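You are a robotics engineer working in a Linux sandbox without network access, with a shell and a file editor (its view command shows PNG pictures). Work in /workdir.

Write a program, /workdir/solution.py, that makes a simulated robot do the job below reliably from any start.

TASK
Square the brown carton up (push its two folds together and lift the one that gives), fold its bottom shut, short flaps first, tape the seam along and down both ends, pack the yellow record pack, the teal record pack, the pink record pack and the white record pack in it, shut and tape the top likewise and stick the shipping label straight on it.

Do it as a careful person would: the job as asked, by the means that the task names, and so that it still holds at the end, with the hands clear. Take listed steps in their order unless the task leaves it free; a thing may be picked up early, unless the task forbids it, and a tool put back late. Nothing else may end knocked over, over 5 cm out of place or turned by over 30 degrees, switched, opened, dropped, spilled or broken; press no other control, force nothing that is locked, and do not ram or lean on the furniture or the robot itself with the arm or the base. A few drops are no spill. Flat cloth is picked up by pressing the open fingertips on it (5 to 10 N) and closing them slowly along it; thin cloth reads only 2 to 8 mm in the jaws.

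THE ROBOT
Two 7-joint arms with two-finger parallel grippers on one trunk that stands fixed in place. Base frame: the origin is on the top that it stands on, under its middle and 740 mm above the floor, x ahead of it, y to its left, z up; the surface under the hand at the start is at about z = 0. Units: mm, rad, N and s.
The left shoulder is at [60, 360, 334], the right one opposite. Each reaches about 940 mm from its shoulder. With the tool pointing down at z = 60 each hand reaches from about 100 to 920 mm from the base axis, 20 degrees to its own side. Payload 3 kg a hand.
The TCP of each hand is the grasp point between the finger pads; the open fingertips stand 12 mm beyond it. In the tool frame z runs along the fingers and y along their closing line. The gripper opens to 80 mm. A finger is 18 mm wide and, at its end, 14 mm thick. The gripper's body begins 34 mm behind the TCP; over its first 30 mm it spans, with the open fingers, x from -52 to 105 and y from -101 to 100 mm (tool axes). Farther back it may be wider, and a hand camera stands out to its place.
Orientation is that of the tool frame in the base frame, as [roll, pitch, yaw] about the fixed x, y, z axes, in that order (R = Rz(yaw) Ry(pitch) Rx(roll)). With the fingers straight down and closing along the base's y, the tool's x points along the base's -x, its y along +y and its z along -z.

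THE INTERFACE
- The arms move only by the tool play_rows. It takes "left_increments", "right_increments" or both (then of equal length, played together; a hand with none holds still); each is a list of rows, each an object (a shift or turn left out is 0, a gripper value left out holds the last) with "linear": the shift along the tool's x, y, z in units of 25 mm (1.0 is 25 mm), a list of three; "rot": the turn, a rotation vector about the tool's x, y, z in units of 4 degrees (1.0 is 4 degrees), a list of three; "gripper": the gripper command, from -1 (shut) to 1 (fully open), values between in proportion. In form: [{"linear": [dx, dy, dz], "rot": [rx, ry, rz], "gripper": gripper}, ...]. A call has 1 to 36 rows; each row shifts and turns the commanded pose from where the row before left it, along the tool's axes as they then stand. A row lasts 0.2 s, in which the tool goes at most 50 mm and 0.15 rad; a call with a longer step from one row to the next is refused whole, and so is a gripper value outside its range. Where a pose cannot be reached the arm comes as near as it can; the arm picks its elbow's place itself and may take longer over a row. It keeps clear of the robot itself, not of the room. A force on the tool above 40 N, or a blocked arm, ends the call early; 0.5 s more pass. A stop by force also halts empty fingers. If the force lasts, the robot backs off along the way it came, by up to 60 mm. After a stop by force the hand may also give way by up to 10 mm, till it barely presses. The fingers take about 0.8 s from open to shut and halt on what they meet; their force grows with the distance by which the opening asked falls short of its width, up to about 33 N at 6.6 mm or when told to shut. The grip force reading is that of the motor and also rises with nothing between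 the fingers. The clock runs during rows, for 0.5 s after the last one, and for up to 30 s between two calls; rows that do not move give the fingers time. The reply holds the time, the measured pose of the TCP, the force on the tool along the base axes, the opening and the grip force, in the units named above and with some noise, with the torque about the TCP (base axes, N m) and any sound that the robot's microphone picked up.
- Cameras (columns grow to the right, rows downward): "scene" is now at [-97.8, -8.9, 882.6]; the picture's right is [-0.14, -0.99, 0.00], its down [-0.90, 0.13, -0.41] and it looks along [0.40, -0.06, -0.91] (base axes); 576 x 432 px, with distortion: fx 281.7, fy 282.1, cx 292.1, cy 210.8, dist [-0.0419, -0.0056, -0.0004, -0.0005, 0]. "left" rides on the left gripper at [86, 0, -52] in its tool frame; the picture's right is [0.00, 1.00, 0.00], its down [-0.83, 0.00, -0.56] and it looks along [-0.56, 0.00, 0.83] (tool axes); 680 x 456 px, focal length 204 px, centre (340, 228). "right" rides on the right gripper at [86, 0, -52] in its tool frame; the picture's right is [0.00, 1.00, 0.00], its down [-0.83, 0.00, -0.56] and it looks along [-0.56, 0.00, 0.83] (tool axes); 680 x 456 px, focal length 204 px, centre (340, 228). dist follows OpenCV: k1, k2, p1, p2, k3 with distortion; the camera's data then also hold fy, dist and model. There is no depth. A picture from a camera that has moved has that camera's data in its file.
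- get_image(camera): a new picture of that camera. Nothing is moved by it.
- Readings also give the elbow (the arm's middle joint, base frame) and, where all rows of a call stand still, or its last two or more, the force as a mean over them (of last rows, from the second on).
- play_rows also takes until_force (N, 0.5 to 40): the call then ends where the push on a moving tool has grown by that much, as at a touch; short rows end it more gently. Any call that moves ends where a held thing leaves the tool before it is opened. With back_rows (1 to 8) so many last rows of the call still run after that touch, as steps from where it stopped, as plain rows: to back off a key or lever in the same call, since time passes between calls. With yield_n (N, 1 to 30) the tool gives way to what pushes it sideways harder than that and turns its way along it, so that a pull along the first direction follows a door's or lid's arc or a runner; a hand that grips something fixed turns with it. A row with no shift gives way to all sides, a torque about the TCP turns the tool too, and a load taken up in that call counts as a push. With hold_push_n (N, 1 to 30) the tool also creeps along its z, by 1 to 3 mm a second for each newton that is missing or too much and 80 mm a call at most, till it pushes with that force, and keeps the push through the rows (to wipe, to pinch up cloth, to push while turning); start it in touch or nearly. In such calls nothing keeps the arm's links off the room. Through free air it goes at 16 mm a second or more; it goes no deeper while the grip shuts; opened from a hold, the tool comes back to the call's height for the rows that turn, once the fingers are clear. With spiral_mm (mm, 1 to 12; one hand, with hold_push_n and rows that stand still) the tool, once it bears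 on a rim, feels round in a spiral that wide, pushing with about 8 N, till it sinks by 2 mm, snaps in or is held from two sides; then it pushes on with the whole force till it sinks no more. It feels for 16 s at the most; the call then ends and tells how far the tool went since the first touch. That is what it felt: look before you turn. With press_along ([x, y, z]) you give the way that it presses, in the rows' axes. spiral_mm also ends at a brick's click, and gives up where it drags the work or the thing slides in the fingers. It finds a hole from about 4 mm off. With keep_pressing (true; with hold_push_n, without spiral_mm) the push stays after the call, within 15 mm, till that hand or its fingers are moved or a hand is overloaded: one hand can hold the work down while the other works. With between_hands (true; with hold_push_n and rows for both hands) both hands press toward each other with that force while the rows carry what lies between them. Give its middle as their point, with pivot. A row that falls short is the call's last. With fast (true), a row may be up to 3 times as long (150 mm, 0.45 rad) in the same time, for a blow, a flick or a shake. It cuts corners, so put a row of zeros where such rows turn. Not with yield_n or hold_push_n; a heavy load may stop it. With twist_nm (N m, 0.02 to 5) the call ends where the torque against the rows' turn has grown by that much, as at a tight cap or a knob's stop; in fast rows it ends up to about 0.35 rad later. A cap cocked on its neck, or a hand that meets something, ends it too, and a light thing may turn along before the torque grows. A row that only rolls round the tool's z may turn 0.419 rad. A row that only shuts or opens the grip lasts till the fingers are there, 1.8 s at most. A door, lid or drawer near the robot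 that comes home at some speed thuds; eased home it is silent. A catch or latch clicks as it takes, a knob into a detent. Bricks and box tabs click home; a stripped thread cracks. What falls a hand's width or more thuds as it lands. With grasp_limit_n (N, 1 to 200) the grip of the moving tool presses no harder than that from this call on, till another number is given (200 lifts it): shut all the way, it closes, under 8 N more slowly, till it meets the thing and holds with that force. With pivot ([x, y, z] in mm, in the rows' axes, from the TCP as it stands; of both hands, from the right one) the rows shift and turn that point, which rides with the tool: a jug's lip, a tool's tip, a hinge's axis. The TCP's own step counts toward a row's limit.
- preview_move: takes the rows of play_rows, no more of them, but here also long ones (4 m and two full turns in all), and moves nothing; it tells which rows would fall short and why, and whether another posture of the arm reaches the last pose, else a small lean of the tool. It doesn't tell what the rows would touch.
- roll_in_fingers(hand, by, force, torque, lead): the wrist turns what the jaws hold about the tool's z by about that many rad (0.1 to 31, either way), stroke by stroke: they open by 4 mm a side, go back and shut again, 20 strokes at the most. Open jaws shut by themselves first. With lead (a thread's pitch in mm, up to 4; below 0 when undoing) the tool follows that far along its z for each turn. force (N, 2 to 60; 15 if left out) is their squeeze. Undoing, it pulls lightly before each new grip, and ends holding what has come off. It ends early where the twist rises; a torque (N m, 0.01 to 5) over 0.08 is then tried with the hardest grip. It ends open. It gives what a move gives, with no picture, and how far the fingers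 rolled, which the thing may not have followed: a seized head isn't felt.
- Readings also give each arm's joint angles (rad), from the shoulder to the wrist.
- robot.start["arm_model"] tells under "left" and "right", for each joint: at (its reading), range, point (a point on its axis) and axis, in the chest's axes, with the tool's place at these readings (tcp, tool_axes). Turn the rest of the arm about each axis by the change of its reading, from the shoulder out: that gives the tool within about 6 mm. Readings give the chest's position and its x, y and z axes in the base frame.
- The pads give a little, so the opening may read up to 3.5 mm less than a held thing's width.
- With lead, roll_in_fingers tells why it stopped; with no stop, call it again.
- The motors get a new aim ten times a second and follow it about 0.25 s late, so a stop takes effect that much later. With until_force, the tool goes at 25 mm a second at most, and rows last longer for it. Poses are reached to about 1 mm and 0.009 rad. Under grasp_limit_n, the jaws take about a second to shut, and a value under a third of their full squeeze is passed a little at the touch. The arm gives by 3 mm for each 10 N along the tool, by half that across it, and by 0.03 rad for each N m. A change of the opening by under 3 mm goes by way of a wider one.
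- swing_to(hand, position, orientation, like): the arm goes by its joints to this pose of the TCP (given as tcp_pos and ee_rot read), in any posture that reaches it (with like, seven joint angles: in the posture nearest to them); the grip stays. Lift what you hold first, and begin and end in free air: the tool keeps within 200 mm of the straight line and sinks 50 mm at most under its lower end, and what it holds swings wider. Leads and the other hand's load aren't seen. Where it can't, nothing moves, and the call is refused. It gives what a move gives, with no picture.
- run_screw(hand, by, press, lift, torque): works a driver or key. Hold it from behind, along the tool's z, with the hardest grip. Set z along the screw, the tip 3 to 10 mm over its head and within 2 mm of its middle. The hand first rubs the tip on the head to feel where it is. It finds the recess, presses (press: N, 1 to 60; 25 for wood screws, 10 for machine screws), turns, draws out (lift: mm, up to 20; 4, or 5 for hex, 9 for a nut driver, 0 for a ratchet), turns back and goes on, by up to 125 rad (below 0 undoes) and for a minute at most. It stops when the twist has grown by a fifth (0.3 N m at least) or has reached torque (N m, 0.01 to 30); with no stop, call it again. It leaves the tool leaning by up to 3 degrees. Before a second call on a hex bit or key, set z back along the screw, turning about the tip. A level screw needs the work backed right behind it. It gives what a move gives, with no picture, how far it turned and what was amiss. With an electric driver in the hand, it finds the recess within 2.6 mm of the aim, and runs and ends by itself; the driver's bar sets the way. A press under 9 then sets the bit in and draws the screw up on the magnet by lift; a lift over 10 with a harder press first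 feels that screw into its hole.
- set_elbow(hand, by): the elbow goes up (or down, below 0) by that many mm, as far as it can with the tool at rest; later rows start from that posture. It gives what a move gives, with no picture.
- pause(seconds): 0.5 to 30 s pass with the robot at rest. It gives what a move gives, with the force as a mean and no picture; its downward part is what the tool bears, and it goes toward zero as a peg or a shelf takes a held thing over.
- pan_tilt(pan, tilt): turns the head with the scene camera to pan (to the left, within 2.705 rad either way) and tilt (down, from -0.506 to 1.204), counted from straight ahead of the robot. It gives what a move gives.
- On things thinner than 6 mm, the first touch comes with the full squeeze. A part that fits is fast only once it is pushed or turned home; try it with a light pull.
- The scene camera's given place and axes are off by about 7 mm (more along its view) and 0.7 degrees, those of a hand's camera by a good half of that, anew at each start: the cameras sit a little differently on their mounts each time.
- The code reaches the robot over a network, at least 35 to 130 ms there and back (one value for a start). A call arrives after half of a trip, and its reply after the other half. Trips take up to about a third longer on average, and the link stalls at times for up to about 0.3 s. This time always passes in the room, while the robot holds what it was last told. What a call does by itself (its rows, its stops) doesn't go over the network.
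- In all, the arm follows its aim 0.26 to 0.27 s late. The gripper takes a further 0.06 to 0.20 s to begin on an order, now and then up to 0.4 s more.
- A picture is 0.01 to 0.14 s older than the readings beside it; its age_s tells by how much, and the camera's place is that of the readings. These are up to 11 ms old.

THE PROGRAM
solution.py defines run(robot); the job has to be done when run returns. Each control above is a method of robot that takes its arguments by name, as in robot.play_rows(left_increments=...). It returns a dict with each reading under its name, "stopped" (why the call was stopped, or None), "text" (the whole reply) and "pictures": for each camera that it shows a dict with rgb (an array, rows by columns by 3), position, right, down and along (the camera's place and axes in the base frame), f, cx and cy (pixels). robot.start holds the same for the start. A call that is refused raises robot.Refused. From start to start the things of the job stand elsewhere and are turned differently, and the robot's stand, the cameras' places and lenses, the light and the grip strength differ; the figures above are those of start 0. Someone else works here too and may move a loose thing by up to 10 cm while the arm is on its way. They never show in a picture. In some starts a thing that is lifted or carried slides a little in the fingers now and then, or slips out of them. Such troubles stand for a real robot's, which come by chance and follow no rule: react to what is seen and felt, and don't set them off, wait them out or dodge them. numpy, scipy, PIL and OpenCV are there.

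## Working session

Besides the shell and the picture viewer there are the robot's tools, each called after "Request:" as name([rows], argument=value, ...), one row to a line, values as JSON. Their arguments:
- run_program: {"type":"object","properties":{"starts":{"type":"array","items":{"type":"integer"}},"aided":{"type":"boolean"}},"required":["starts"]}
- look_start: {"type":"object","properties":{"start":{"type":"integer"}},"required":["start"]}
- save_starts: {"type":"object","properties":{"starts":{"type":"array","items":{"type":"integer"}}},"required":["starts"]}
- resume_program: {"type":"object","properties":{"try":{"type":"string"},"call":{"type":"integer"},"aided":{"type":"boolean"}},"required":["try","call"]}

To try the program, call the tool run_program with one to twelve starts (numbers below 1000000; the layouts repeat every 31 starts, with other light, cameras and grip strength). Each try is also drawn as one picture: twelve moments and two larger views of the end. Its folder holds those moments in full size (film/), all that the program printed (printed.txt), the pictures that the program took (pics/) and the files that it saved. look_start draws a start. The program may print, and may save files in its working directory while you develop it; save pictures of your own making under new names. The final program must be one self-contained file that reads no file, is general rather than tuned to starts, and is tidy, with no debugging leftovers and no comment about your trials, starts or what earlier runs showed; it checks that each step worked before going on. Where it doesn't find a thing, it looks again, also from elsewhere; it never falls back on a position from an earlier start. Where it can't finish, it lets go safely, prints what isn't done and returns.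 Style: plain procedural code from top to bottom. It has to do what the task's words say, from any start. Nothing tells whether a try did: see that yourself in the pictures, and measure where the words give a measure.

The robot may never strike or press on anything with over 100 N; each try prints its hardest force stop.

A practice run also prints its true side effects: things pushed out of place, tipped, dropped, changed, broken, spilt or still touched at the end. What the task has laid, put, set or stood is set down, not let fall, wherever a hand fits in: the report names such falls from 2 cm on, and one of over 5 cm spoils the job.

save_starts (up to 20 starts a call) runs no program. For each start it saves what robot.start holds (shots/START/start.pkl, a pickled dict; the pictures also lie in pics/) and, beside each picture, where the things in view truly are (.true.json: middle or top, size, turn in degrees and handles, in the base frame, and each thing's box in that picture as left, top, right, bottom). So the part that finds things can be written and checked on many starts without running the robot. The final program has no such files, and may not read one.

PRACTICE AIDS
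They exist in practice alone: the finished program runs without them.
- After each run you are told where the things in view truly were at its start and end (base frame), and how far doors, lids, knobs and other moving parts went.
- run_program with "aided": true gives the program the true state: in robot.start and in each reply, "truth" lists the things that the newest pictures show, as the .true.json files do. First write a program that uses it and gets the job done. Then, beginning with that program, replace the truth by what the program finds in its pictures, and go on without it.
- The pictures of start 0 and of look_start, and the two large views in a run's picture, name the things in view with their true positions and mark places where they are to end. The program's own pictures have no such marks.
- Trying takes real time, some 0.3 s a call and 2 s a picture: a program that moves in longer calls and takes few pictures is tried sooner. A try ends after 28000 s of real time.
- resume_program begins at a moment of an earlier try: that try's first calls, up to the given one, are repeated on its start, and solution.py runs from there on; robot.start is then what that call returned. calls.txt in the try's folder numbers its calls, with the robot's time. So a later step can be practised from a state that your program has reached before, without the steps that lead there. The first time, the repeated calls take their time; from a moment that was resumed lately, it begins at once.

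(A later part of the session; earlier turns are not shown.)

```bash
cd /workdir; cat src/c_see.py
```

```text
# ---------------------------------------------------------------- pictures
# A colour is (brightness, red against green, green against blue) in logarithms, counted from the table's colour.

CAMERAS = (L, R, SCENE)
BLURS = (0.6, 1.2, 2.4, 4.8, 9.6)
COLOURS = dict(  # each with how much it may differ
    table=((0.1, 0, 0), (0.8, 0.07, 0.08)), card=((-0.4, 0.09, 0.08), (0.9, 0.08, 0.11)),
    yellow=((-0.1, 0.06, 0.6), (0.8, 0.12, 0.36)), teal=((-0.4, -0.6, -0.18), (0.9, 0.42, 0.2)),
    pink=((0, 0.28, -0.24), (0.8, 0.2, 0.16)), white=((0.3, -0.1, -0.18), (0.7, 0.1, 0.14)),
    black=((-1.3, -0.03, -0.08), (0.7, 0.25, 0.3)), slate=((-0.9, -0.14, -0.27), (0.7, 0.13, 0.17)),
    red=((-0.3, 0.75, -0.17), (0.9, 0.35, 0.2)), orange=((-0.3, 0.27, 0.45), (0.8, 0.15, 0.25)),
    steel=((-0.1, -0.12, -0.22), (1.2, 0.12, 0.16)))
MOUNTS = dict(error=np.zeros(18),  # for each camera, the shift and the turn (rad) by which its data are off
              spread=np.diag(np.kron((0.55, 0.55, 1), (5, 5, 9, 0.009, 0.009, 0.009)) ** 2))


def colours(rgb):
    red, green, blue = np.moveaxis(np.log(rgb + np.float32(8)), -1, 0)
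    return np.stack([(red + green + blue) / 3, red - green, green - blue], -1)


def columns(view):
    return 6 * CAMERAS.index(view['camera']) + np.arange(6)


def mount(view, errors):
    """Sets the camera's place and axes, allowing for the errors of its mount."""
    given, error = np.column_stack([view['right'], view['down'], view['along']]), errors[columns(view)]
    view.update(eye=view['position'] + given @ error[:3], axes=given @ Rotation.from_rotvec(error[3:]).as_matrix())


def bulge(view, squared):
    k1, k2 = view.get('dist', (0, 0))[:2]
    return 1 + (k1 + k2 * np.minimum(squared, 3)) * np.minimum(squared, 3)


def pixels(view, points):
    """Rows and columns in which the points show; those outside the picture come to lie on its border."""
    v = (points - view['eye']) @ view['axes']
    x, y = (v[..., k] / np.maximum(v[..., 2], 1e-3) for k in (0, 1))
    scale, (high, wide) = bulge(view, x * x + y * y), view['rgb'].shape[:2]
    return (np.clip(view['cy'] + view.get('fy', view['f']) * scale * y, 0, high - 1).astype(int),
            np.clip(view['cx'] + view['f'] * scale * x, 0, wide - 1).astype(int))


def rays(view, row, column):
    x, y = (column + 0.5 - view['cx']) / view['f'], (row + 0.5 - view['cy']) / view.get('fy', view['f'])
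    scale = np.ones_like(x)
    for _ in range(4):
        scale = bulge(view, (x * x + y * y) / scale ** 2)
    return unit(np.stack([x, y, scale], -1)) @ view['axes'].T


def first_hit(eye, directions, blocks):
    """How far rays go before they meet one of the boxes."""
    nearest = np.full(directions.shape[:-1], np.inf)
    for block in blocks:
        inward = np.linalg.inv(block['axes']).T
        pace = 1 / (directions @ inward + 1e-9)
        middle, half = (block['centre'] - eye) @ inward * pace, block['half'] * np.abs(pace)
        enter, leave = (middle - half).max(-1), (middle + half).min(-1)
        nearest = np.where((enter < leave) & (enter > 0), np.minimum(nearest, enter), nearest)
    return nearest


def shown(view, points, blur=0):
    """The colours at the points, blurred over about so many mm."""
    level = np.searchsorted(BLURS[:-1], 0.7 * blur * view['f'] / length(points - view['eye']))
    return view['colours'][(level, *pixels(view, points))] - STATE[view['camera'], 'table colour']


def in_sight(view, points):
    row, column = pixels(view, points)
    return view['free'][row // 4, column // 4] > length(points - view['eye']) - 10


def prepared(camera, picture):
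    """A picture with its colours, and with how far each ray goes before the robot hides the rest."""
    view = dict(picture, camera=camera)
    mount(view, MOUNTS['error'])
    view['colours'] = np.array([colours(cv2.GaussianBlur(np.float32(view['rgb']), None, blur)) for blur in BLURS])
    view['rays'] = rays(view, *np.mgrid[1.5:view['rgb'].shape[0]:4, 1.5:view['rgb'].shape[1]:4])
    free = first_hit(view['eye'], view['rays'], FIXED[1:3])
    for hand in (L, R):
        palm = moved_box(box((0, 0, -70), (44, 206, 78)), measured(hand))
        free = np.minimum(free, first_hit(view['eye'], view['rays'], [FOOT[hand], palm]))
        for centre, radius in zip(*balls(hand, joints(hand), opened(width(hand)))):
            ahead = view['rays'] @ (centre - view['eye'])
            hit = (ahead > 0) & (length(centre - view['eye']) ** 2 - ahead ** 2 < (1.2 * radius + 3) ** 2)
            free[hit] = np.minimum(free[hit], ahead[hit] - radius)
    view['free'] = view['past robot'] = np.pad(free[1:-1, 1:-1], 1)
    if (camera, 'table colour') not in STATE:
        table = np.array([(x, y, 0) for x in range(0, 600, 15) for y in range(-750, 400, 15)])
        STATE[camera, 'table colour'] = np.median(view['colours'][1][pixels(view, table[in_sight(view, table)])], 0)
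    return view


def look(*cameras):
    return [prepared(camera, STATE['robot'].get_image(camera=camera)['pictures'][camera]) for camera in cameras]


def likeness(seen, colour):
    usual, leeway = np.moveaxis(colour, -2, 0)
    return 1 / (1 + length((seen - usual) / leeway) ** 4 / 2)


def contrast(a, b):
    return length((a - b) / vec(0.3, 0.06, 0.08))


def mount_rows(view, points, normals):
    """How the places at which the points are seen move along the normals with the errors of the mounts."""
    result = np.zeros((len(points), 18))
    result[:, columns(view)] = np.hstack([normals @ view['axes'], np.cross(points - view['eye'], normals) @ view['axes']])
    return result


def dark_patch(view, point):
    """The ray to the middle of the dark patch that shows near the point, and the patch's size."""
    top, left = np.subtract(pixels(view, point), 65)
    _, seen, _, blurred, _ = view['colours'][:, top:top + 130, left:left + 130].sum(-1)
    row, column = np.add(np.unravel_index(blurred[45:85, 45:85].argmin(), (40, 40)), 45)
    dark = cv2.morphologyEx(np.uint8(seen < blurred[row, column] + 0.75), cv2.MORPH_OPEN, np.ones((9, 9)))
    _, patches, stats, centres = cv2.connectedComponentsWithStats(dark)
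    return rays(view, *centres[patches[row, column], ::-1] + (top, left)), stats[patches[row, column], -1]


def see_fingers(view):
    """Measures how a hand camera sits, if it shows the dark pads of the open fingers clearly."""
    p, axes = measured(view['camera'])
    pads = [p + axes @ vec(0, side * 45.4, 2.5) for side in (1, -1)]
    directions, sizes = zip(*(dark_patch(view, pad) for pad in pads))
    if max(sizes) > min(1.2 * min(sizes), 3200):
        return
    for pad, ray in zip(pads, directions):
        normals = frame(ray, axes[:, 1]).T[:2]
        slopes, spread = mount_rows(view, np.array([pad, pad]), normals), MOUNTS['spread']
        gain = spread @ slopes.T @ np.linalg.inv(slopes @ spread @ slopes.T + 0.2 * np.eye(2))
        MOUNTS['error'] = MOUNTS['error'] + gain @ (normals @ (pad - view['eye']) - slopes @ MOUNTS['error'])
        MOUNTS['spread'] = spread - gain @ slopes @ spread


# ---------------------------------------------------------------- fitting shapes to pictures
# A shape is a list of parts (edges, box or None).  An edge is a point, its direction, the normals of the face
# in front of it and of the face behind it, and the colour of the face in front.

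@lru_cache(None)
def box_edges(colour, size):
    edges, sides = [], np.vstack([np.eye(3), -np.eye(3)])
    for front, back in ((front, back) for front in sides for back in sides if front @ back == 0):
        along = np.cross(back, front)
        shares = np.linspace(-1, 1, 2 * round(abs(along @ size) / (4 + max(size) / 25)) + 1)[1::2]
        edges += [((front + back + share * along) * size / 2, along, front, back, *COLOURS[colour]) for share in shares]
    return np.array(edges)


def solid(colour, centre, size, axes=np.eye(3)):
    return placed(box_edges(colour, size), (vec(*centre), axes)), box(centre, size, axes)


def sheet(colour, centre, size, axes=np.eye(3)):
    edges = box_edges(colour, (*size, 0))
    return placed(edges[edges[:, 2, 2] > 0] * vec(1, 1, 1, 0, 1, 1)[:, None], (vec(*centre), axes)), None


def disc(colour, centre, normal, radius, count):
    spokes = rot(normal, np.arange(count) * 360 / count) @ frame(normal, X)[:, 0]
    return np.array([(centre + radius * out, np.cross(out, normal), normal, 0 * Z, *COLOURS[colour])
                     for out in spokes]), None


def drum(colour, centre, radius, thick):
    """The round face of a cylinder that stands along z."""
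    edges = []
    for out in rot(Z, np.arange(0, 360, 12)) @ X:
        for end in (Z, -Z):
            edges.append((centre + radius * out + thick / 2 * end, np.cross(end, out), out, end, *COLOURS[colour]))
            edges += [(centre + radius * out + share * thick * end, end, *rot(end, vec(6, -6)) @ out, *COLOURS[colour])
                      for share in (-0.4, -0.2, 0, 0.2, 0.4)]
    return np.array(edges), box(centre, (1.5 * radius, 1.5 * radius, thick))


def placed(edges, pose):
    result = np.broadcast_to(edges, pose[0].shape[:-1] + edges.shape).copy()
    result[..., :4, :] = edges[:, :4] @ pose[1].swapaxes(-1, -2)[..., None, :, :]
    result[..., 0, :] += pose[0][..., None, :]
    return result


def outline(view, edges):
    """Which of the edges are in sight and on an outline, and for these the way outward as the camera sees it."""
    v = unit(edges[..., 0, :] - view['eye'])
    along, front, back = np.einsum('...kj,...j->k...', edges[..., 1:4, :], v)
    chosen = (np.abs(along) < 0.94) & (front < -0.08) & (back >= -0.08)
    chosen[chosen] = in_sight(view, edges[..., 0, :][chosen])
    return chosen, unit(np.cross(edges[..., 1, :][chosen], v[chosen]))


def response(inside, outside, colour):
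    """From 0 to 1, how much two colours side by side look like the edge of a face of that colour."""
    step = contrast(inside, outside) ** 2
    return likeness(inside, colour) * step / (1 + step)


def rough_scores(edges, poses, views, leeway):
    """For each pose, how well the pictures show the edges within about leeway mm."""
    total, count = 0, len(edges) * len(views) / 12
    edges = placed(edges, poses)
    for view in views:
        chosen, out = outline(view, edges)
        points, colour = edges[..., 0, :][chosen], edges[..., 4:, :][chosen]
        inside, outside = (shown(view, points + side * leeway * out, leeway / 3) for side in (-1, 1))
        total += np.bincount(np.nonzero(chosen)[0], response(inside, outside, colour), len(edges)).astype(float)
        count += chosen.sum(1)
    return total / count


def matches(view, edges, blocks, reach):
    """The edges that should show, the ways outward, how far out each does show, and how clearly."""
    chosen, out = outline(view, edges)
    v = edges[chosen, 0] - view['eye']
    behind = first_hit(view['eye'], unit(v + 2 * out), blocks) - length(v)
    clear = behind > np.where(edges[chosen, 3].any(1), 15, -15)
    chosen, out, v = np.flatnonzero(chosen)[clear], out[clear], v[clear]
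    pitch = np.maximum(max(reach / 8, 0.5), 0.6 * length(v) / view['f'])[:, None]
    across = edges[chosen, :1] + (np.arange(-13.5, 14) * pitch)[..., None] * out[:, None]
    seen = shown(view, across, 0.7 * pitch)
    inside = sum(share * seen[:, 4 - k:23 - k] for k, share in enumerate((0.25, 0.25, 0.2, 0.2, 0.1)))
    outside = sum(share * seen[:, 5 + k:24 + k] for k, share in enumerate((0.25, 0.25, 0.2, 0.2, 0.1)))
    step = contrast(inside, outside)
    clarity = response(inside, outside, edges[chosen, None, 4:])[:, 1:-1]
    clarity *= (step[:, 1:-1] >= step[:, :-2]) & (step[:, 1:-1] >= step[:, 2:]) & in_sight(view, across[:, 5:22])
    clarity /= 1 + (np.arange(-8, 9) / 8) ** 2
    return chosen, out, (clarity.argmax(1) - 8) * pitch[:, 0], clarity.max(1), pitch[:, 0]


def fit(shape, posed, values, spreads, views, leeway):
    """Adjusts the values (two shifts, a turn and the shape's own) and the mounts till the edges lie where they show."""
    def edges_at(values):
        return placed(np.vstack([edges for edges, _ in shape(*values[3:])]), posed(values[:3]))

    count = len(values)
    start = now = np.hstack([values, MOUNTS['error']])
    known = np.linalg.inv(block_diag(np.diag(np.square(spreads)), MOUNTS['spread']))
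    for reach in leeway * vec(1.8, 1.2, 0.8, 0.5, 0.4):
        pose, edges = posed(now[:3]), edges_at(now[:count])
        blocks = [moved_box(block, pose) for _, block in shape(*now[3:count]) if block]
        changes = np.stack([edges_at(now[:count] + step)[:, 0] - edges[:, 0] for step in np.eye(count)], -1)
        found = []
        for view in views:
            mount(view, now[count:])
            chosen, out, *rest = matches(view, edges, blocks, reach)
            found.append((np.hstack([(out[:, None] @ changes[chosen])[:, 0], -mount_rows(view, edges[chosen, 0], out)]), *rest))
        slopes, offsets, clarity, pitch = map(np.concatenate, zip(*found))
        change = 0 * now
        for tolerance in (5, 3, 2, 1.5):
            agreed = clarity / (1 + ((offsets - slopes @ change) / pitch / tolerance) ** 4)
            weighted = slopes.T * agreed / (3 + 6 * pitch ** 2)
            spread = np.linalg.inv(known + weighted @ slopes)
            change = spread @ (weighted @ offsets + known @ (start - now))
        now = now + change
    return dict(pose=posed(now[:3]), values=now[:count], share=agreed.sum() / (len(agreed) + 15 * len(views)),
                mounts=dict(error=now[count:], spread=spread[count:, count:]))


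def moved_box(block, pose):
    return dict(centre=pose[0] + pose[1] @ block['centre'], half=block['half'], axes=pose[1] @ block['axes'])


def moved_shape(shape, pose):
    return [(placed(edges, pose), block and moved_box(block, pose)) for edges, block in shape]


def locate(name, shape, views, pose, reach=(120, 120, 36), leeway=12, own=(), plane=np.eye(3), spreads=None):
    """Finds a shape that has shifted and turned in a plane, within reach of the pose.

    own holds (value, spread) for each of the shape's arguments.
    """
    def posed(values):
        return pose[0] + values[..., :2] @ plane.T[:2], rot(plane[:, 2], values[..., 2]) @ pose[1]

    others = [block for thing, block in THINGS.items() if thing != name]
    for view in views:
        mount(view, MOUNTS['error'])
        view['free'] = np.minimum(view['past robot'], first_hit(view['eye'], view['rays'], others))
    expected, doubts = np.reshape(own, (-1, 2)).T
    edges = np.random.default_rng(0).permutation(np.vstack([edges for edges, _ in shape(*expected)]))
    pitch = vec(1, 1, 60 / length(np.cross(edges[:, 0], plane[:, 2] @ pose[1])).max()) * 1.2 * leeway
    grid = np.stack(np.meshgrid(*(np.arange(-k, k + 1) for k in np.round(reach / pitch))), -1).reshape(-1, 3)
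    for block in [] if own else others:
        grid = grid[gap(posed(grid * pitch)[0], 10, block) > 0]
    for count in (40, 120, 400):
        few = edges[:max(count, 300000 // len(grid))]
        parts = np.array_split(grid, len(grid) * len(few) // 30000 + 1)
        scores = np.hstack([rough_scores(few, posed(part * pitch), views, leeway) for part in parts])
        grid = grid[np.argsort(-scores)[:len(grid) // 10 + 100]]
    tried = [0 * Z]
    for candidate in grid:
        if len(tried) < 4 and np.abs(candidate - tried).max(1).min() > (len(tried) > 1):
            tried.append(candidate)
    fits = [fit(shape, posed, np.hstack([candidate * pitch, expected]), (*(spreads or 2 * pitch), *doubts), views, leeway)
            for candidate in tried]
    for found in fits:
        found['stayed'] = steps(pose, found['pose'], 25, 0.17) == 1
    return max(fits, key=lambda found: found['share'] * (1 + 0.08 * (found is fits[0]) + 0.2 * found['stayed']))


# ---------------------------------------------------------------- the shapes of the things

def pack_shape(colour):
    records = [disc('black', 16 * out + 14 * Z, out, 72, 20) for out in (Y, -Y)]
    return [solid(colour, 0 * Z, (184, 32, 184)), sheet('white', 92 * Z, (68, 24))] + records


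HANDLE, ROLL, ROLLER = vec(-88, -17, 0), vec(36.3, 10, 0), vec(141.3, -50.7, 0)  # the middles of the tape gun's parts


def gun_shape():
    """The tape gun's handle and the face of its roll, and then its other parts."""
    hidden = [disc(colour, ROLL - 24.5 * Z, -Z, radius, 30)[0] for colour, radius in (('orange', 53.7), ('red', 36.3))]
    return [solid('red', tuple(HANDLE), (128, 20.5, 26)), disc('orange', ROLL + 24.5 * Z, Z, 53.7, 48),
            disc('red', ROLL + 24.5 * Z, Z, 36.3, 20), disc('black', ROLLER + 25 * Z, Z, 12, 12),
            drum('orange', ROLL, 53.7, 49), solid('orange', (124, -12, 0), (84, 1, 48), rot(Z, -50)),
            sheet('steel', (12, -8, -29), (107, 55), rot(X, 180)),
            *((edges[edges[:, 0, 1] > 20], box((30, -10, -28), (140, 56, 2))) for edges in hidden)]


SHAPES = dict(
    leaflet=[solid('white', (0, 0, 135), (420, 3, 300), rot(X, -30))],
    gun=gun_shape(),
    carton=[solid('card', 6 * Z, (388, 388, 12))],
    yellow=pack_shape('yellow'), teal=pack_shape('teal'), pink=pack_shape('pink'),
    feeder=[solid('slate', (-29, 0, -38), (106, 114, 73)), sheet('white', 0 * Z, (114, 76))],
    white=pack_shape('white'))
BOUNDS = dict({name: shape[0][1] for name, shape in SHAPES.items() if name != 'carton'},
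              feeder=box((-26, 0, -38), (118, 120, 74)), gun=box(0 * Z, (306, 126, 30)))
LIES = dict(  # the origin's height, the heading give or take so much, and the share of the edges that has to show
    leaflet=(0, -90, 50, 0.4), gun=(29, 0, 80, 0.3), carton=(0, -90, 40, 0.15), feeder=(75, 180, 80, 0.3),
    **{name: (92, -90, 90, 0.24) for name in PACKS})


def tilted(lift, pitch, roll):
    """The pose of a gun with its handle over the origin and its lowest point so high above it."""
    axes = rot(Y, -pitch) @ rot(X, roll)
    lowest = min((edges[:, 0] @ axes[2]).min() for edges, _ in SHAPES['gun'])
    return (lift - lowest) * Z - axes @ HANDLE * (X + Y), axes


def label_shape(lift, pitch, roll):
    edges, _ = sheet('white', lift * Z, (114, 76), rot(Y, -pitch) @ rot(X, roll))
    return [(edges[edges[:, 0, 0] + edges[:, 0, 1] < 35], None)]  # the corner by which it is held is left out


def lying_shape(skew):
    axes = np.column_stack([X, Y, rot(Y, skew) @ Z])
    return [solid('card', (0, 0, 93.5 * cos(skew)), (215, 388, 184), axes)]


def upright_shape(height, skew, short, near, far):
    """The carton with its upper flaps at these angles; the origin lies in the middle of its rim."""
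    u, v = rot(Z, skew / 2) @ X, rot(Z, -skew / 2) @ Y
    parts = [solid('card', (0, 0, -height / 2), (215, 184, height - 2), np.column_stack([u, v, Z]))]
    for side, angle in ((1, far), (-1, near)):
        for hinge, along, wide, bend in ((side * 91.5 * v, side * u, 210, angle),
                                         (side * 107 * u - 4 * Z, -side * v, 174, short)):
            axes = frame(Z, along) @ rot(X, bend)
            parts.append(solid('card', hinge + 45 * axes[:, 2], (wide, 4, 90), axes))
    return parts


# ---------------------------------------------------------------- finding the things

def accept(name, found, least=0.17):
    """The pose of a fit, if enough of its edges show.  A clear fit also tells more about the cameras' mounts."""
    if found['share'] < least:
        raise Unseen('the %s is not seen' % name)
    if found['share'] > 0.3:
        MOUNTS.update(found['mounts'])
        MOUNTS['spread'] += np.diag(np.tile(np.repeat((0.1, 0.0003), 3), 3) ** 2)
    return found['pose']


def note(name, pose):
    PLACES[name] = pose
    if name in BOUNDS:
        THINGS[name] = moved_box(BOUNDS[name], pose)


def see(name, views, anywhere=False):
    """Finds a thing near its last place or anywhere on the table, and tells whether it has stayed in place."""
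    height, heading, turn, least = LIES[name]
    pose, reach = (vec(300, -180, height), rot(Z, heading)), (320, 620, turn)
    if not anywhere:
        pose, reach = PLACES[name], (120, 120, 30)
    found = locate(name, lambda: SHAPES[name], views, pose, reach, leeway=12 if height else 17)
    note(name, accept(name, found, least + 0.04 * anywhere))
    return found['stayed']


def red_ray(view):
    """The camera's place, and the way from there to where most of the tape gun's red shows."""
    ways = np.moveaxis(np.mgrid[-160:640:8, -1120:480:8, 45:46][..., 0], 0, -1) - view['eye']
    red = in_sight(view, view['eye'] + ways)
    red &= likeness(shown(view, view['eye'] + ways, 3), np.array(COLOURS['red'])) > 0.7
    others = [block for thing, block in THINGS.items() if thing not in ('gun', 'feeder', 'leaflet')]
    red &= first_hit(view['eye'], unit(ways), others) > length(ways) + 60
    amount = cv2.GaussianBlur(np.float32(red), None, 6, borderType=cv2.BORDER_CONSTANT)
    if amount.max() < 0.05:
        raise Unseen('the gun is not seen')
    return view['eye'], ways[np.unravel_index(amount.argmax(), amount.shape)]


def see_fallen_gun(views):
    """Finds the gun on either side or edge, with an end propped up, or on top of something."""
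    def located(rest, spreads):
        spot = eye + way * (holding(*tilted(*rest), (HANDLE, np.eye(3)))[0] - eye)[2] / way[2]
        return locate('gun', lambda *own: moved_shape(SHAPES['gun'], tilted(*own)), views,
                      (spot * (X + Y), np.eye(3)), (130, 130, 180), own=list(zip(rest, spreads)))

    eye, way = red_ray(views[0])
    tops = [0, 75] + [STATE['rim'][0][2] + 30] if 'rim' in STATE else [0]
    lying = [located((lift, 0, 0), (2 + lift / 15, 1 + lift / 30, 2 + lift / 30)) for lift in tops]
    others = [located((0, pitch, roll), (5, 7, 14)) for pitch in (-50, -33, -16, 3, 22) for roll in (0, 90, 180, -90)]
    lying, found = (max(fits, key=lambda found: found['share']) for fits in (lying, others))
    found = found if found['share'] > 1.1 * lying['share'] else lying
    note('gun', holding(*accept('gun', found, 0.22), tilted(*found['values'][3:])))


def see_table(views):
    found = locate('table', lambda: [sheet('table', 0 * Z, (700, 1300))], views, (vec(300, -180, 0), np.eye(3)),
                   reach=(200, 300, 0), leeway=14)
    middle, _ = accept('table', found, 0.1)
    STATE['table'] = middle + vec(350, -650, 0)  # its far right corner
    THINGS['wall'] = box(middle + vec(400, 0, 300), (100, 3000, 1500))


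def see_lying(views):
    """Finds the squared carton on its side, and tells whether it has stayed in place."""
    centre, u = STATE['lying']
    found = locate('carton', lying_shape, views, (centre - 94 * Z, frame(Z, u)), leeway=14, own=[(8, 6)])
    middle, axes = accept('carton', found)
    if abs(found['values'][3]) > 22:
        raise Trouble('the carton has not stayed square')
    STATE['lying'] = middle + 94 * Z, axes[:, 0]
    return found['stayed']


def see_upright(views, other_flaps=()):
    """Finds the upright carton, whose flaps may also stand in other ways, and tells whether it has stayed in place."""
    def located(flaps):
        skew = (0, 7) if flaps[0] < 80 and not top_up(rim) else (0, 1)
        return locate('carton', lambda *own: upright_shape(rim[2], *own), views, (rim, frame(Z, u)),
                      own=[skew] + [(angle, 2 if angle > 80 else 7) for angle in flaps])

    rim, u = STATE['rim']
    fits = {flaps: located(flaps) for flaps in {STATE['flaps'], *other_flaps}}
    flaps = max(fits, key=lambda flaps: fits[flaps]['share'])
    middle, axes = accept('carton', fits[flaps])
    STATE.update(rim=(middle, axes[:, 0]), flaps=flaps)
    return fits[flaps]['stayed']


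def see_held(name, grip):
    """The right hand's pose in the frame of the thing that it holds, which may have slid between the fingers.

    Little shows of a pack, so it counts as turned only where that fits the picture clearly better.
    """
    (p, axes), back, views = measured(R), (-grip[0], np.eye(3)), look(R)
    shape = moved_shape(SHAPES[name][:4], back)
    along, margin = (1, 0.08) if name in PACKS else (12, 0)
    slid, swung = (locate(name, lambda: shape, views, (p, axes @ grip[1].T), vec(along, 12, turn), leeway=5,
                          plane=axes @ rot(X, 90), spreads=(along / 4, 3, turn / 3)) for turn in (1, 18))
    origin, turned = (swung if swung['share'] > slid['share'] + margin else slid)['pose']
    return grip[0] + (p - origin) @ turned, turned.T @ axes


def see_label(views, middle, free, held):
    """The middle of the label, which lies about level near that place, and the angle by which it is turned."""
    found = locate('label', label_shape, views, (middle, frame(Z, free)), reach=(45, 45, 35), leeway=9,
                   own=[(4, 4), (0, 4), (7, 5)] if held else [(0, 0.1)] * 3)
    seen, axes = accept('label', found)
    return seen, wrapped(azimuth(axes[:, 0]) - azimuth(free))


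def share_of(colour, views, points):
    """The share of the points in sight that show this colour."""
    seen = np.vstack([shown(view, points[in_sight(view, points)], 2) for view in views])
    like, card = (likeness(seen, np.array(COLOURS[name])) for name in (colour, 'card'))
    return np.sum(like > np.maximum(card, 0.3)) / max(len(seen), 1)
```

```bash
cd /workdir; sed -n 1,175p src/d_job.py
```

```text
# ---------------------------------------------------------------- looking round

def from_above(y, work):
    """A picture of the table from the right hand, held so far to the left of the robot."""
    hop(R, [viewing(vec(310, y, 600 if 'rim' in STATE and y > -300 else 415), vec(270, y, 0), -X)], work=work)
    return look(R)


def search(name):
    """Looks for a thing all over the table and beside it, from one place after another."""
    last = PLACES[name][0][1] if name in PLACES else 0
    work = carton(92, 350) + [box((400, -300, 100), (600, 1600, 200))]
    for y in sorted((-850, -640, -400, -170, 60, 220), key=lambda y: abs(y - last)):
        with suppress(Trouble):
            if name != 'gun':
                return see(name, from_above(y, work) + look(SCENE), anywhere=True)
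            y = np.clip(sum(red_ray(*from_above(y, work)))[1], -780, -30)
            return see_fallen_gun(from_above(y + 90, work) + from_above(y - 90, work) + look(SCENE))
    raise Unseen('the %s is nowhere to be seen' % name)


def stayed(name, *cameras):
    """Looks at a thing again, searches for it if it is gone, and tells whether it has stayed in place."""
    try:
        return see(name, look(*cameras))
    except Unseen:
        search(name)
        return False


def survey():
    """Finds everything on the table."""
    views = look(L, R, SCENE)
    if not MOUNTS['error'].any():
        see_fingers(views[0])
        see_fingers(views[1])
    see_table(views)
    limit = STATE['table'][0] - 190  # the hands draw back from the wall before they swing
    play({hand: [moved(pose, min(limit - pose[0][0], 0) * X)] for hand, pose in AIM.items()}, stride=25)
    unknown = [box((400, -200, 100), (600, 1400, 200)), box((600, -200, 135), (300, 1400, 270))]
    travel(L, ASIDE[L], unknown)
    views += from_above(-170, unknown) + from_above(-640, unknown) + look(SCENE)
    for name in SHAPES:
        try:
            see(name, views if name == 'leaflet' else views[3:], anywhere=True)
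        except Unseen:
            search(name)
    see_table(views)
    STATE['gun place'] = PLACES['gun']


def corner():
    """The leaflet's near left corner."""
    middle, axes = PLACES['leaflet']
    return middle + axes @ vec(-210, -75, 0) + max(0, 190 * axes[1, 1]) * Y


def carton(flaps, wide=190):
    """Boxes round the carton, once it is square.  Where it is upright, its flaps stand so high."""
    if 'rim' in STATE:
        rim, u = STATE['rim']
        return [box((*rim[:2], (rim[2] + flaps) / 2), (220, wide, rim[2] + flaps), frame(Z, u))]
    if 'lying' in STATE:
        return [box(STATE['lying'][0], (230, 394, 188), frame(Z, STATE['lying'][1]))]
    return []


# ---------------------------------------------------------------- making room
# A grip is the tool's pose in the frame of the thing that it holds.

PARK_GRIP = 80 * Z, frame(-Z, X)
PACK_BALLS = np.array([(x, 0, z, 24) for x in (-74, -25, 25, 74) for z in (10, 60, 110, 154)])


def grasp(name, thinnest, thickest):
    """Shuts the right hand, and tells whether the thing is between its fingers."""
    go(R, grip=0, retries=1)
    if thinnest < width(R) < thickest:
        (origin, axes), (p, tool_axes) = PLACES[name], measured(R)
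        STATE['held'] = name, ((p - origin) @ axes, axes.T @ tool_axes)
        del THINGS[name]
    return 'held' in STATE


def let_go(place, opening):
    """Opens the right hand on the thing that it has set down at this place."""
    go(R, grip=opening, rest=2)
    del LOAD[R]
    note(STATE.pop('held')[0], place)


def take_pack(name, plan, work=()):
    """Grips a pack and gives the rest of its way.  plan(centre, axes) is that way, from above the pack on."""
    def ways():
        centre, axes = PLACES[name]
        return [plan(centre, axes), plan(centre, rot(Z, 180) @ axes)]

    for _ in range(5):
        k = hop(R, *ways(), work=work)
        if not stayed(name, R):
            continue
        go(R, moved(ways()[k][1], 40 * Z), grip=48, rest=1)
        if see(name, look(R)):
            way = ways()[k]
            go(R, moved(way[1], 32 * Z), way[1], stride=16)
            if grasp(name, 24, 37):
                LOAD[R] = PACK_BALLS
                return way[2:]
            go(R, grip=48)
        shift(R, 70 * Z)
    raise Trouble('the %s pack cannot be gripped' % name)


def stand_pack(name, centre, grip):
    """Sets the pack, which hangs a little above that place, down on the table."""
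    axes = frame(Z, AIM[R][1][:, 0])
    go(R, holding(centre + 12 * Z, axes, see_held(name, grip)), stride=10)
    if not feel({R: -30 * Z}, 4):
        raise Trouble('the %s pack does not meet the table' % name)
    let_go((centre, axes), 44)
    shift(R, 70 * Z)
    see(name, look(R))


def free_spot(name):
    """A place on the right of the table where a pack can stand out of the way."""
    shaft = np.array([(u, 0, up) for u in range(-80, 81, 20) for up in range(30, 280, 30)])
    grid = np.array([(x, y, 0) for x in range(-130, -600, -4) for y in range(30, 400, 5)])
    spots = STATE['table'] + grid
    taken = dict(THINGS, handy=moved_box(BOUNDS['gun'], handy_place()),
                 hand=moved_box(box((-110, -17, 0), (240, 220, 30)), handy_place()))
    del taken[name]
    for yaw in (90, 0, 60, 120, 30, 150):
        axes = rot(Z, yaw)
        free = (grid[:, 1] >= 30 + 50 * sin(yaw)) & (length((spots - SHOULDER[R])[:, :2]) > 360)
        for thing, block in taken.items():
            gaps = gap(spots[free, None] + shaft @ axes.T, 16, block).min(1)
            free[free] = gaps > (27 if thing in (*PACKS, 'leaflet') else 15)
        if free.any():
            return spots[free][np.argmax(spots[free] @ vec(1, -1.5, 0))] + 92 * Z, yaw
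    raise Trouble('there is no free place for the %s pack' % name)


def park(name):
    """Stands a pack aside, because the carton needs its place."""
    passing = vec(400, -120, 400), frame(-Z, rot(Z, -120) @ X)

    def plan(centre, axes):
        axes = frame(Z, axes[:, 0] * np.sign(axes[:, 0] @ (SHOULDER[R] - centre)))
        return [holding(centre + by, axes, PARK_GRIP)
                for by in (110 * Z, 0, 20 * Z, vec(max(290 - centre[0], 0), 0, 220))] + [passing]

    def cost(way):
        return strain(R, trace(R, joints(R), [AIM[R]] + way))[0]

    spot, yaw = free_spot(name)
    go(R, *take_pack(name, plan))
    spin = (yaw - azimuth(passing[1][:, 0])) % 180
    halfway = vec(min(430, corner()[0]), -480, 425)
    ways = [[(p, rot(Z, share * angle) @ passing[1])
             for p, share in ((halfway, 0.5), (spot + 330 * Z, 1), (spot + 110 * Z, 1))]
            for angle in (spin - 180, spin)]
    if min(map(cost, ways)) > 0.2:
        command('set_elbow', hand=R, by=400)
    go(R, *min(ways, key=cost))
    stand_pack(name, spot, PARK_GRIP)


# ---------------------------------------------------------------- squaring the carton up

def left_fold():
    """The middle of the flat carton's left fold, and the direction from there to its right fold."""
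    middle, axes = PLACES['carton']
    return middle - 195 * axes[:, 0], axes[:, 0]
```

```bash
cd /workdir; sed -n 455,790p src/d_job.py
```

```text
        again={R: [at_far_flap(rim + 8 * u, u, a) for a in (15, 30, 50, 70, 82, 85, 88, 90, 92)]},
        press={L: [astride(rim, u, a) for a in (15, 30, 50, 70, 82, 85, 88, 90)] + [astride(rim, u, 90, -2)]},
        away={R: [at_far_flap(rim + 8 * u, u, 90, 4), at_far_flap(rim + 40 * u, u, 90, 20),
                  at_far_flap(rim + 80 * u + 30 * np.cross(Z, u), u, 90, 70)]})


def flaps_after():
    """The angles at which the flaps stand after each of the moves that bend them."""
    wide, creased = (-69, 25) if top_up(STATE['rim'][0]) else (0, 47)
    return dict(fold_short=(51, wide, wide), fold_far=(86, wide, creased), fold_near=(87, creased, creased),
                again=(90, creased, 90), press=(90, 90, 90))


def shut():
    """Folds the upper flaps shut, the short ones first.  The left hand stays on them."""
    names = list(shutting(*STATE['rim']))
    if STATE['flaps'][1] > 0:
        names = names[names.index('change'):]
    elif STATE['flaps'][2] > 0:
        names = names[names.index('out'):]
    for _ in range(3):
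        rim, u = STATE['rim']
        later = {L: [astride(rim, u, 90, 12), beside_seam(rim, u, 12), beside_seam(rim, u, 0)]}
        splayed = carton(38, 358) if top_up(rim) else []
        hop_both(script([*map(shutting(rim, u).get, names), later]), carton(92) + splayed)
        if see_upright(look(L, R, SCENE)):
            break
    grips = {'over': {L: 80}, names[0]: {L: 80, R: 0}, 'ready': {L: 0, R: 0}}
    for name in names:
        if name in ('over', 'brace', 'again', 'press'):
            see_upright(look(L, R, SCENE))
        play(shutting(*STATE['rim'])[name], grips.get(name), retries=2, rest=12 if name.startswith('fold') else 2,
             stride=25 if name in ('ready', 'leave', 'over', 'out', 'rise', 'change', 'away') else 8)
        STATE['flaps'] = max(STATE['flaps'], flaps_after().get(name, ()))
    if abs(bear_down(L, 9)[2]) > 6:
        raise Trouble('the flaps do not lie flat')


def in_long_flaps(rim, u, angle, off=0, up=0):
    """Hand poses with the shut fingertips on the inside of the long flaps, these being bent outward by angle."""
    return {hand: touching(*on_flap(rim + 91.5 * out - 20 * u + up * Z, -out, angle, 74 - angle / 10, off),
                           leaning(out, max(6 - angle / 10, -3), out))
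            for hand, out in ((L, np.cross(u, Z)), (R, np.cross(Z, u)))}


def splay():
    """Bends the long top flaps outward, so that a hand can set the packs right down in the carton."""
    def ways(stages):
        return both([in_long_flaps(*STATE['rim'], *stage) for stage in stages])

    outward = [(angle,) for angle in (*range(0, 121, 10), 124, 127, 130)]
    for _ in range(3):
        hop_both(ways([(0, 10, 60), (0, 10)] + outward), carton(92))
        if see_upright(look(L, R, SCENE)):
            break
    play(ways([(0, 10, 60)]), {L: 0, R: 0}, rest=4)
    play(ways([(0, 10)]), stride=10)
    play(ways(outward), stride=7, rest=8, retries=1)
    STATE['flaps'] = 0, -69, -69
    play(ways([(angle,) for angle in range(120, 69, -10)]), stride=8)
    play({hand: [moved(AIM[hand], 90 * Z)] for hand in (L, R)})
    travel(L, ASIDE[L], carton(92, 350))


# ---------------------------------------------------------------- packing

PACK_GRIP = vec(-6, 0, 85), rot(Y, -5) @ frame(-Z, X)
SLOTS = ((71, 8), (36, 6.5), (-71, -8), (-17.5, 0))  # how far beyond the middle each pack stands, and its lean


def into_slot(slot, lean, grip=PACK_GRIP):
    """The way down into the carton; the pack leans so that a finger fits between it and the wall."""
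    rim, u = STATE['rim']
    axes = rot(u, lean) @ frame(Z, u)
    centre = vec(*rim[:2], 8 + 16 * abs(sin(lean))) - 4 * u + 92 * axes[:, 2]
    return [holding(centre + (slot - inward * np.sign(lean)) * np.cross(Z, u) + up * Z, axes, grip)
            for up, inward in ((315, 12), (30, 12), (13, 0))]


def stow(name, slot, lean):
    """Stands a pack in the carton."""
    def plan(centre, axes):
        spin = wrapped(azimuth(STATE['rim'][1]) - azimuth(axes[:, 0]) - 75) + 75
        stages = [(centre + up * Z, 0) for up in (100, 0, 245)]
        stages += [(vec(min(430, corner()[0]), -450, 357), spin / 3), (vec(380, -200, 407), spin * 2 / 3)]
        return [holding(p, rot(Z, angle) @ axes, PACK_GRIP) for p, angle in stages] + into_slot(slot, lean)

    go(R, *take_pack(name, plan, carton(92, 350))[:3])
    see_upright(look(SCENE))
    go(R, into_slot(slot, lean)[0])
    go(R, *into_slot(slot, lean, see_held(name, PACK_GRIP)), stride=18)
    if not feel({R: -32 * Z}, 4):
        raise Trouble('the %s pack does not meet the bottom of the carton' % name)
    let_go(PLACES[name], 39)
    del THINGS[name], PLACES[name]
    shift(R, 22 * (Z - AIM[R][1][:, 2]), stride=8, retries=1)
    shift(R, 110 * Z)


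def check_pack(name, slot):
    views = look(R, SCENE)
    see_upright(views)
    top = on_carton(range(-80, 81, 10), slot + np.arange(-30, 31, 5), [-18])
    if max(share_of(name, [view], top) for view in views) < 0.15:
        raise Unseen('the %s pack does not show in the carton' % name)


# ---------------------------------------------------------------- taping
# The gun's x runs along its handle toward the roller, and its z along the roll's axis.

def on_handle(up, pitch, spin=0, side=0, back=0):
    """A grip on the gun's handle from that side of it, with the fingers pitched toward the roller."""
    axes = rot(X, side) @ rot(Y, -pitch) @ frame(-Z, X) @ rot(Z, spin)
    return HANDLE + (46 - back) * X + up * rot(X, side) @ Z, axes


def grips_from(*sides):
    return [on_handle(2 + max(pitch - 15, 0) / 3, pitch, spin, side, back) for side in sides
            for back in ((24,) if side else (0, 24)) for pitch, spin in ((5, 0), (30, 0), (-15, 180), (-3, 180))]


GUN_GRIP = on_handle(7, 33)
CARRYING_GRIPS = [on_handle(2, 10), GUN_GRIP, on_handle(2, -15, 180)]
PASSING = vec(340, -190, 380)  # where the handle is when the hands pass the gun to each other
GUN_BALLS = np.array([(138, -48, 15, 20), (138, -48, -15, 20), (105, -30, 0, 32), (-90, -17, 0, 20), (-140, -17, 0, 20)]
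                     + [(36 + 26 * cos(a), 9 + 26 * sin(a), 0, 33) for a in range(0, 360, 60)])


def hold_gun(grip):
    STATE['held'] = 'gun', grip
    LOAD[R] = np.column_stack([(GUN_BALLS[:, :3] - grip[0]) @ grip[1], GUN_BALLS[:, 3]])


def room_for(body, way):
    """How near the balls, which ride along the way, come to anything on the table but the gun."""
    centres = np.array([p + body[:, -4:-1] @ axes.T for p, axes in in_step({R: way})[R]])
    blocks = [block for name, block in THINGS.items() if name != 'gun'] + carton(92) + FIXED[:3] + [FOOT[R]]
    return min(gap(centres, body[:, -1], block).min() for block in blocks)


def at_gun(place, grip, *ups):
    """The hand's poses so far over the gun; they lean and keep away from the arm's base where that is close."""
    p, axes = holding(*place, grip)
    close = np.clip(235 - length((p - SHOULDER[R])[:2]), 0, 38) / 40
    away = axes[:, 1] * np.sign(axes[:, 1] @ (p - SHOULDER[R]))
    outward = rot(np.cross(Z, away), 22 * close)
    return [(p + outward @ (up * Z + 0.6 * close * max(up - 30, 0) * away), outward @ axes) for up in ups]


def take_gun(grips, up=100, onward=lambda grip: []):
    """Lifts the tape gun with the one of the grips that suits the onward way best, and tells whether any did."""
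    def way(grip, *ups):
        return at_gun(PLACES['gun'], grip, *ups)

    def clear(grip):
        return way(grip, 0)[0][1][2, 2] < -0.6 and room_for(opened(46)[:AT_FOREARM], way(grip, 0, 70)) > 0

    for _ in range(5):
        options = [(cost, {R: q}, grip) for grip in filter(clear, grips) for top in (70, 55)
                   for cost, q in ranked(R, way(grip, top, 30, 0, 30, up) + onward(grip), carton(60)) if cost < 1.2]
        if not options:
            return False
        grip = take_best(options, carton(60))
        go(R, grip=46)
        if not stayed('gun', R):
            continue
        go(R, *way(grip, 35))
        settle(R)
        go(R, *way(grip, 0), stride=12, retries=1)
        if grasp('gun', 15, 32):
            off = (STATE['held'][1][0] - grip[0]) @ grip[1]
            hold_gun((grip[0] + grip[1] @ (off * (X + Z)), grip[1]))
            go(R, *way(grip, 30, up), stride=25)
            return True
        go(R, *way(grip, 70), grip=46)
    raise Trouble('the tape gun cannot be gripped')


def drag_gun(goal):
    """Drags the tape gun by its roll toward the goal, to where there is more room for the hand round its handle."""
    def on_roll(place, spin, lean):
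        return touching(place[0] + place[1] @ ROLL + 25 * Z, Z,
                        frame(-Z, rot(Z, spin) @ place[1][:, 0]) @ rot(Y, lean))

    def drawback(place):
        pose = holding(place[0] * (X + Y) + 29 * Z, frame(Z, place[1][:, 0]), on_handle(2, 10, back=12))
        tight = max(30 - room_for(opened(46)[:AT_FOREARM], [pose]), 300 - length((pose[0] - SHOULDER[R])[:2]), 0)
        return 8 * tight + length(place[0] - goal[0]) + 150 * length(place[1][:, 0] - goal[1][:, 0])

    now = origin, axes = PLACES['gun']
    least = min(room_for(GUN_BALLS, [now]) - 3, 5)
    places = [(origin + (axes - rot(Z, turn) @ axes) @ ROLL + vec(x, y, 0), rot(Z, turn) @ axes)
              for x in range(-120, 121, 40) for y in range(-120, 121, 40) for turn in range(-60, 61, 20) if x or y]
    place = next((place for place in sorted(places, key=drawback) if room_for(GUN_BALLS, [now, place]) > least), None)
    if place is None:
        raise Trouble('the tape gun is hemmed in')
    ways = [[on_roll(moved(pose, up * Z), spin, lean) for pose, up in ((now, 60), (now, 0), (place, 0), (place, 60))]
            for spin in range(0, 360, 30) for lean in (-25, 0, 25)]
    way = ways[hop(R, *ways, work=carton(92))]
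    go(R, moved(way[1], 20 * Z), grip=60, rest=2)
    if not feel({R: -35 * Z}, 3):
        raise Trouble('the tape gun is not under the hand')
    del THINGS['gun']
    for pose in way[1:3]:
        slide(R, pose, 12, 12)
    go(R, way[3])
    note('gun', place)
    search('gun')


def hanging(grip):
    """The pose, nose down, in which the hands pass the gun to each other while the right one has this grip."""
    axes = frame(-Z, rot(Z, -80) @ X) @ frame(X, -grip[1][:, 2]).T
    return PASSING - axes @ HANDLE, axes


def change_grip(new):
    """The left hand takes the gun by its tail and turns it, so that the right hand can grip it anew."""
    def way(grip, *backs):
        p, axes = holding(*hanging(grip), grip)
        return [(p - back * axes[:, 2], axes) for back in backs]

    def on_tail(up, spin=0):
        return PASSING + (50 + up) * Z, frame(-Z, rot(Z, 100 + spin) @ X)

    old = STATE['held'][1]
    spin = (azimuth(hanging(new)[1][:, 2]) - azimuth(hanging(old)[1][:, 2]) + 225) % 360 - 225
    turning = [on_tail(0, share * spin) for share in (0, 0.5, 1)]
    hop_both({L: [on_tail(80)] + turning, R: way(old, 0, 0, 110, 110)}, carton(92))
    old = see_held('gun', old)
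    play({L: [on_tail(50)], R: way(old, 0)}, {L: 60}, rest=2)
    settle(L, R)
    go(L, turning[0], stride=10)
    go(L, grip=0)
    if width(L) < 15:
        raise Trouble('the left hand does not get hold of the tape gun')
    try:
        let_go(hanging(new), 60)
        go(R, *way(old, 110), stride=20)
        go(L, *turning)
        hop(R, way(new, 110, 0), work=carton(92))
        go(R, *way(new, 40), stride=20, rest=2)
        settle(R)
        go(R, *way(new, 0), stride=10)
        if not grasp('gun', 15, 32):
            raise Trouble('the right hand does not get hold of the tape gun')
        hold_gun(new)
    finally:
        THINGS.pop('gun', None)
        if R not in LOAD:
            feel({L: -160 * Z}, 3, 5)
        go(L, grip=45, rest=2)
    shift(L, 80 * Z)
    travel(L, ASIDE[L], carton(92) + [moved_box(BOUNDS['gun'], hanging(new))])


def fetch_gun(place):
    """Picks the tape gun up, however it lies, with a grip in which it can be laid down at this place.

    Tells whether it has also been carried there, as it is where the straight way is free.
    """
    def way(grip):
        return at_gun(place, grip, up, 30, 0, 30, 70)

    for _ in range(5):
        for up in (30, 100):
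            free = room_for(GUN_BALLS, [moved(PLACES['gun'], up * Z), moved(place, up * Z)]) > 10
            if free and PLACES['gun'][1][2, 2] > 0.9 and take_gun(CARRYING_GRIPS, up, way):
                go(R, way(STATE['held'][1])[0], stride=25, turn=0.1)
                return True
        grips = [grip for grip in grips_from(0) if ranked(R, way(grip))[0][0] < 1]
        if take_gun(grips):
            return False
        if grips and PLACES['gun'][1][2, 2] < 0.85 and take_gun(grips_from(0, 90, 180, -90)):
            change_grip(grips[0])
            return False
        drag_gun(place)
    raise Trouble('the hand does not get at the tape gun')


def lay_gun(place):
    """Lays the tape gun down at this place, unless it lies there already."""
    if R not in LOAD and steps(place, PLACES['gun'], 15, 0.15) == 1:
        return
    if R in LOAD or not fetch_gun(place):
        hop(R, at_gun(place, STATE['held'][1], 100, 30, 0, 30, 70), work=carton(92))
    grip = STATE['held'][1]
    go(R, *at_gun(place, see_held('gun', grip), 25), stride=15)
    if not feel({R: -35 * Z}, 2.5, 1):
        raise Trouble('the tape gun does not meet the table')
    let_go(place, 50)
    go(R, *at_gun(place, grip, 30, 70), stride=20)
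    see('gun', look(R))


def handy_place():
    """A place beside the label feeder where the arm easily gets at the gun with the grip for taping."""
    places = [(vec(STATE['table'][0] - 487, y, 29), rot(Z, 22)) for y in range(-655, -760, -20)]
    return max(places, key=lambda place: gap(place[0] + GUN_BALLS[:, :3] @ place[1].T, GUN_BALLS[:, 3],
                                             THINGS['feeder']).min().clip(max=20))


def put_gun_handy():
    lay_gun(handy_place())


def put_gun_back():
    lay_gun(STATE['gun place'])


def put_gun_aside():
    """Lays the gun in the table's corner, because the hand needs its place to get at the label."""
    lay_gun((STATE['table'] + vec(-180, 75, 29), np.eye(3)))


def on_seam(grip, along, up, lean, beyond=0, roll=0):
    """The hand's pose with the roller's axis at this place over the seam, the gun leaning ahead by lean."""
    rim, u = STATE['rim']
    far = np.cross(Z, u)
    axes = rot(u, roll) @ frame(far, -Z * cos(lean) - u * sin(lean))
    return holding(rim + along * u + beyond * far + (up + 2) * Z - axes @ ROLLER, axes, grip)


def tape():
    """Rolls tape up the left end, along the seam and down the right end, while the left hand holds the flaps."""
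    def way(*stages):
        return [on_seam(grip, *stage) for stage in stages]

    see_upright(look(L, R, SCENE))
    grip = GUN_GRIP
    if not take_gun([grip]):
        raise Trouble('the tape gun does not lie handy')
    lead = way((230, 53, 10, 135, 21), (-60, 53, 10, 135, 21), (-122, 38, 7, 40), (-142, 5, 5), (-140, -60, 2))
    begun = lead + way((-118, -60, 2), (-118, 10, 2), (-88, 10, 0))
    whole = begun + way((70, 10, 51), (121, 10, 51), (121, -62, 51), (121, -62, 41), (170, 0, 45))
    traced = trace(R, postures(R, lead[0]), whole)
```

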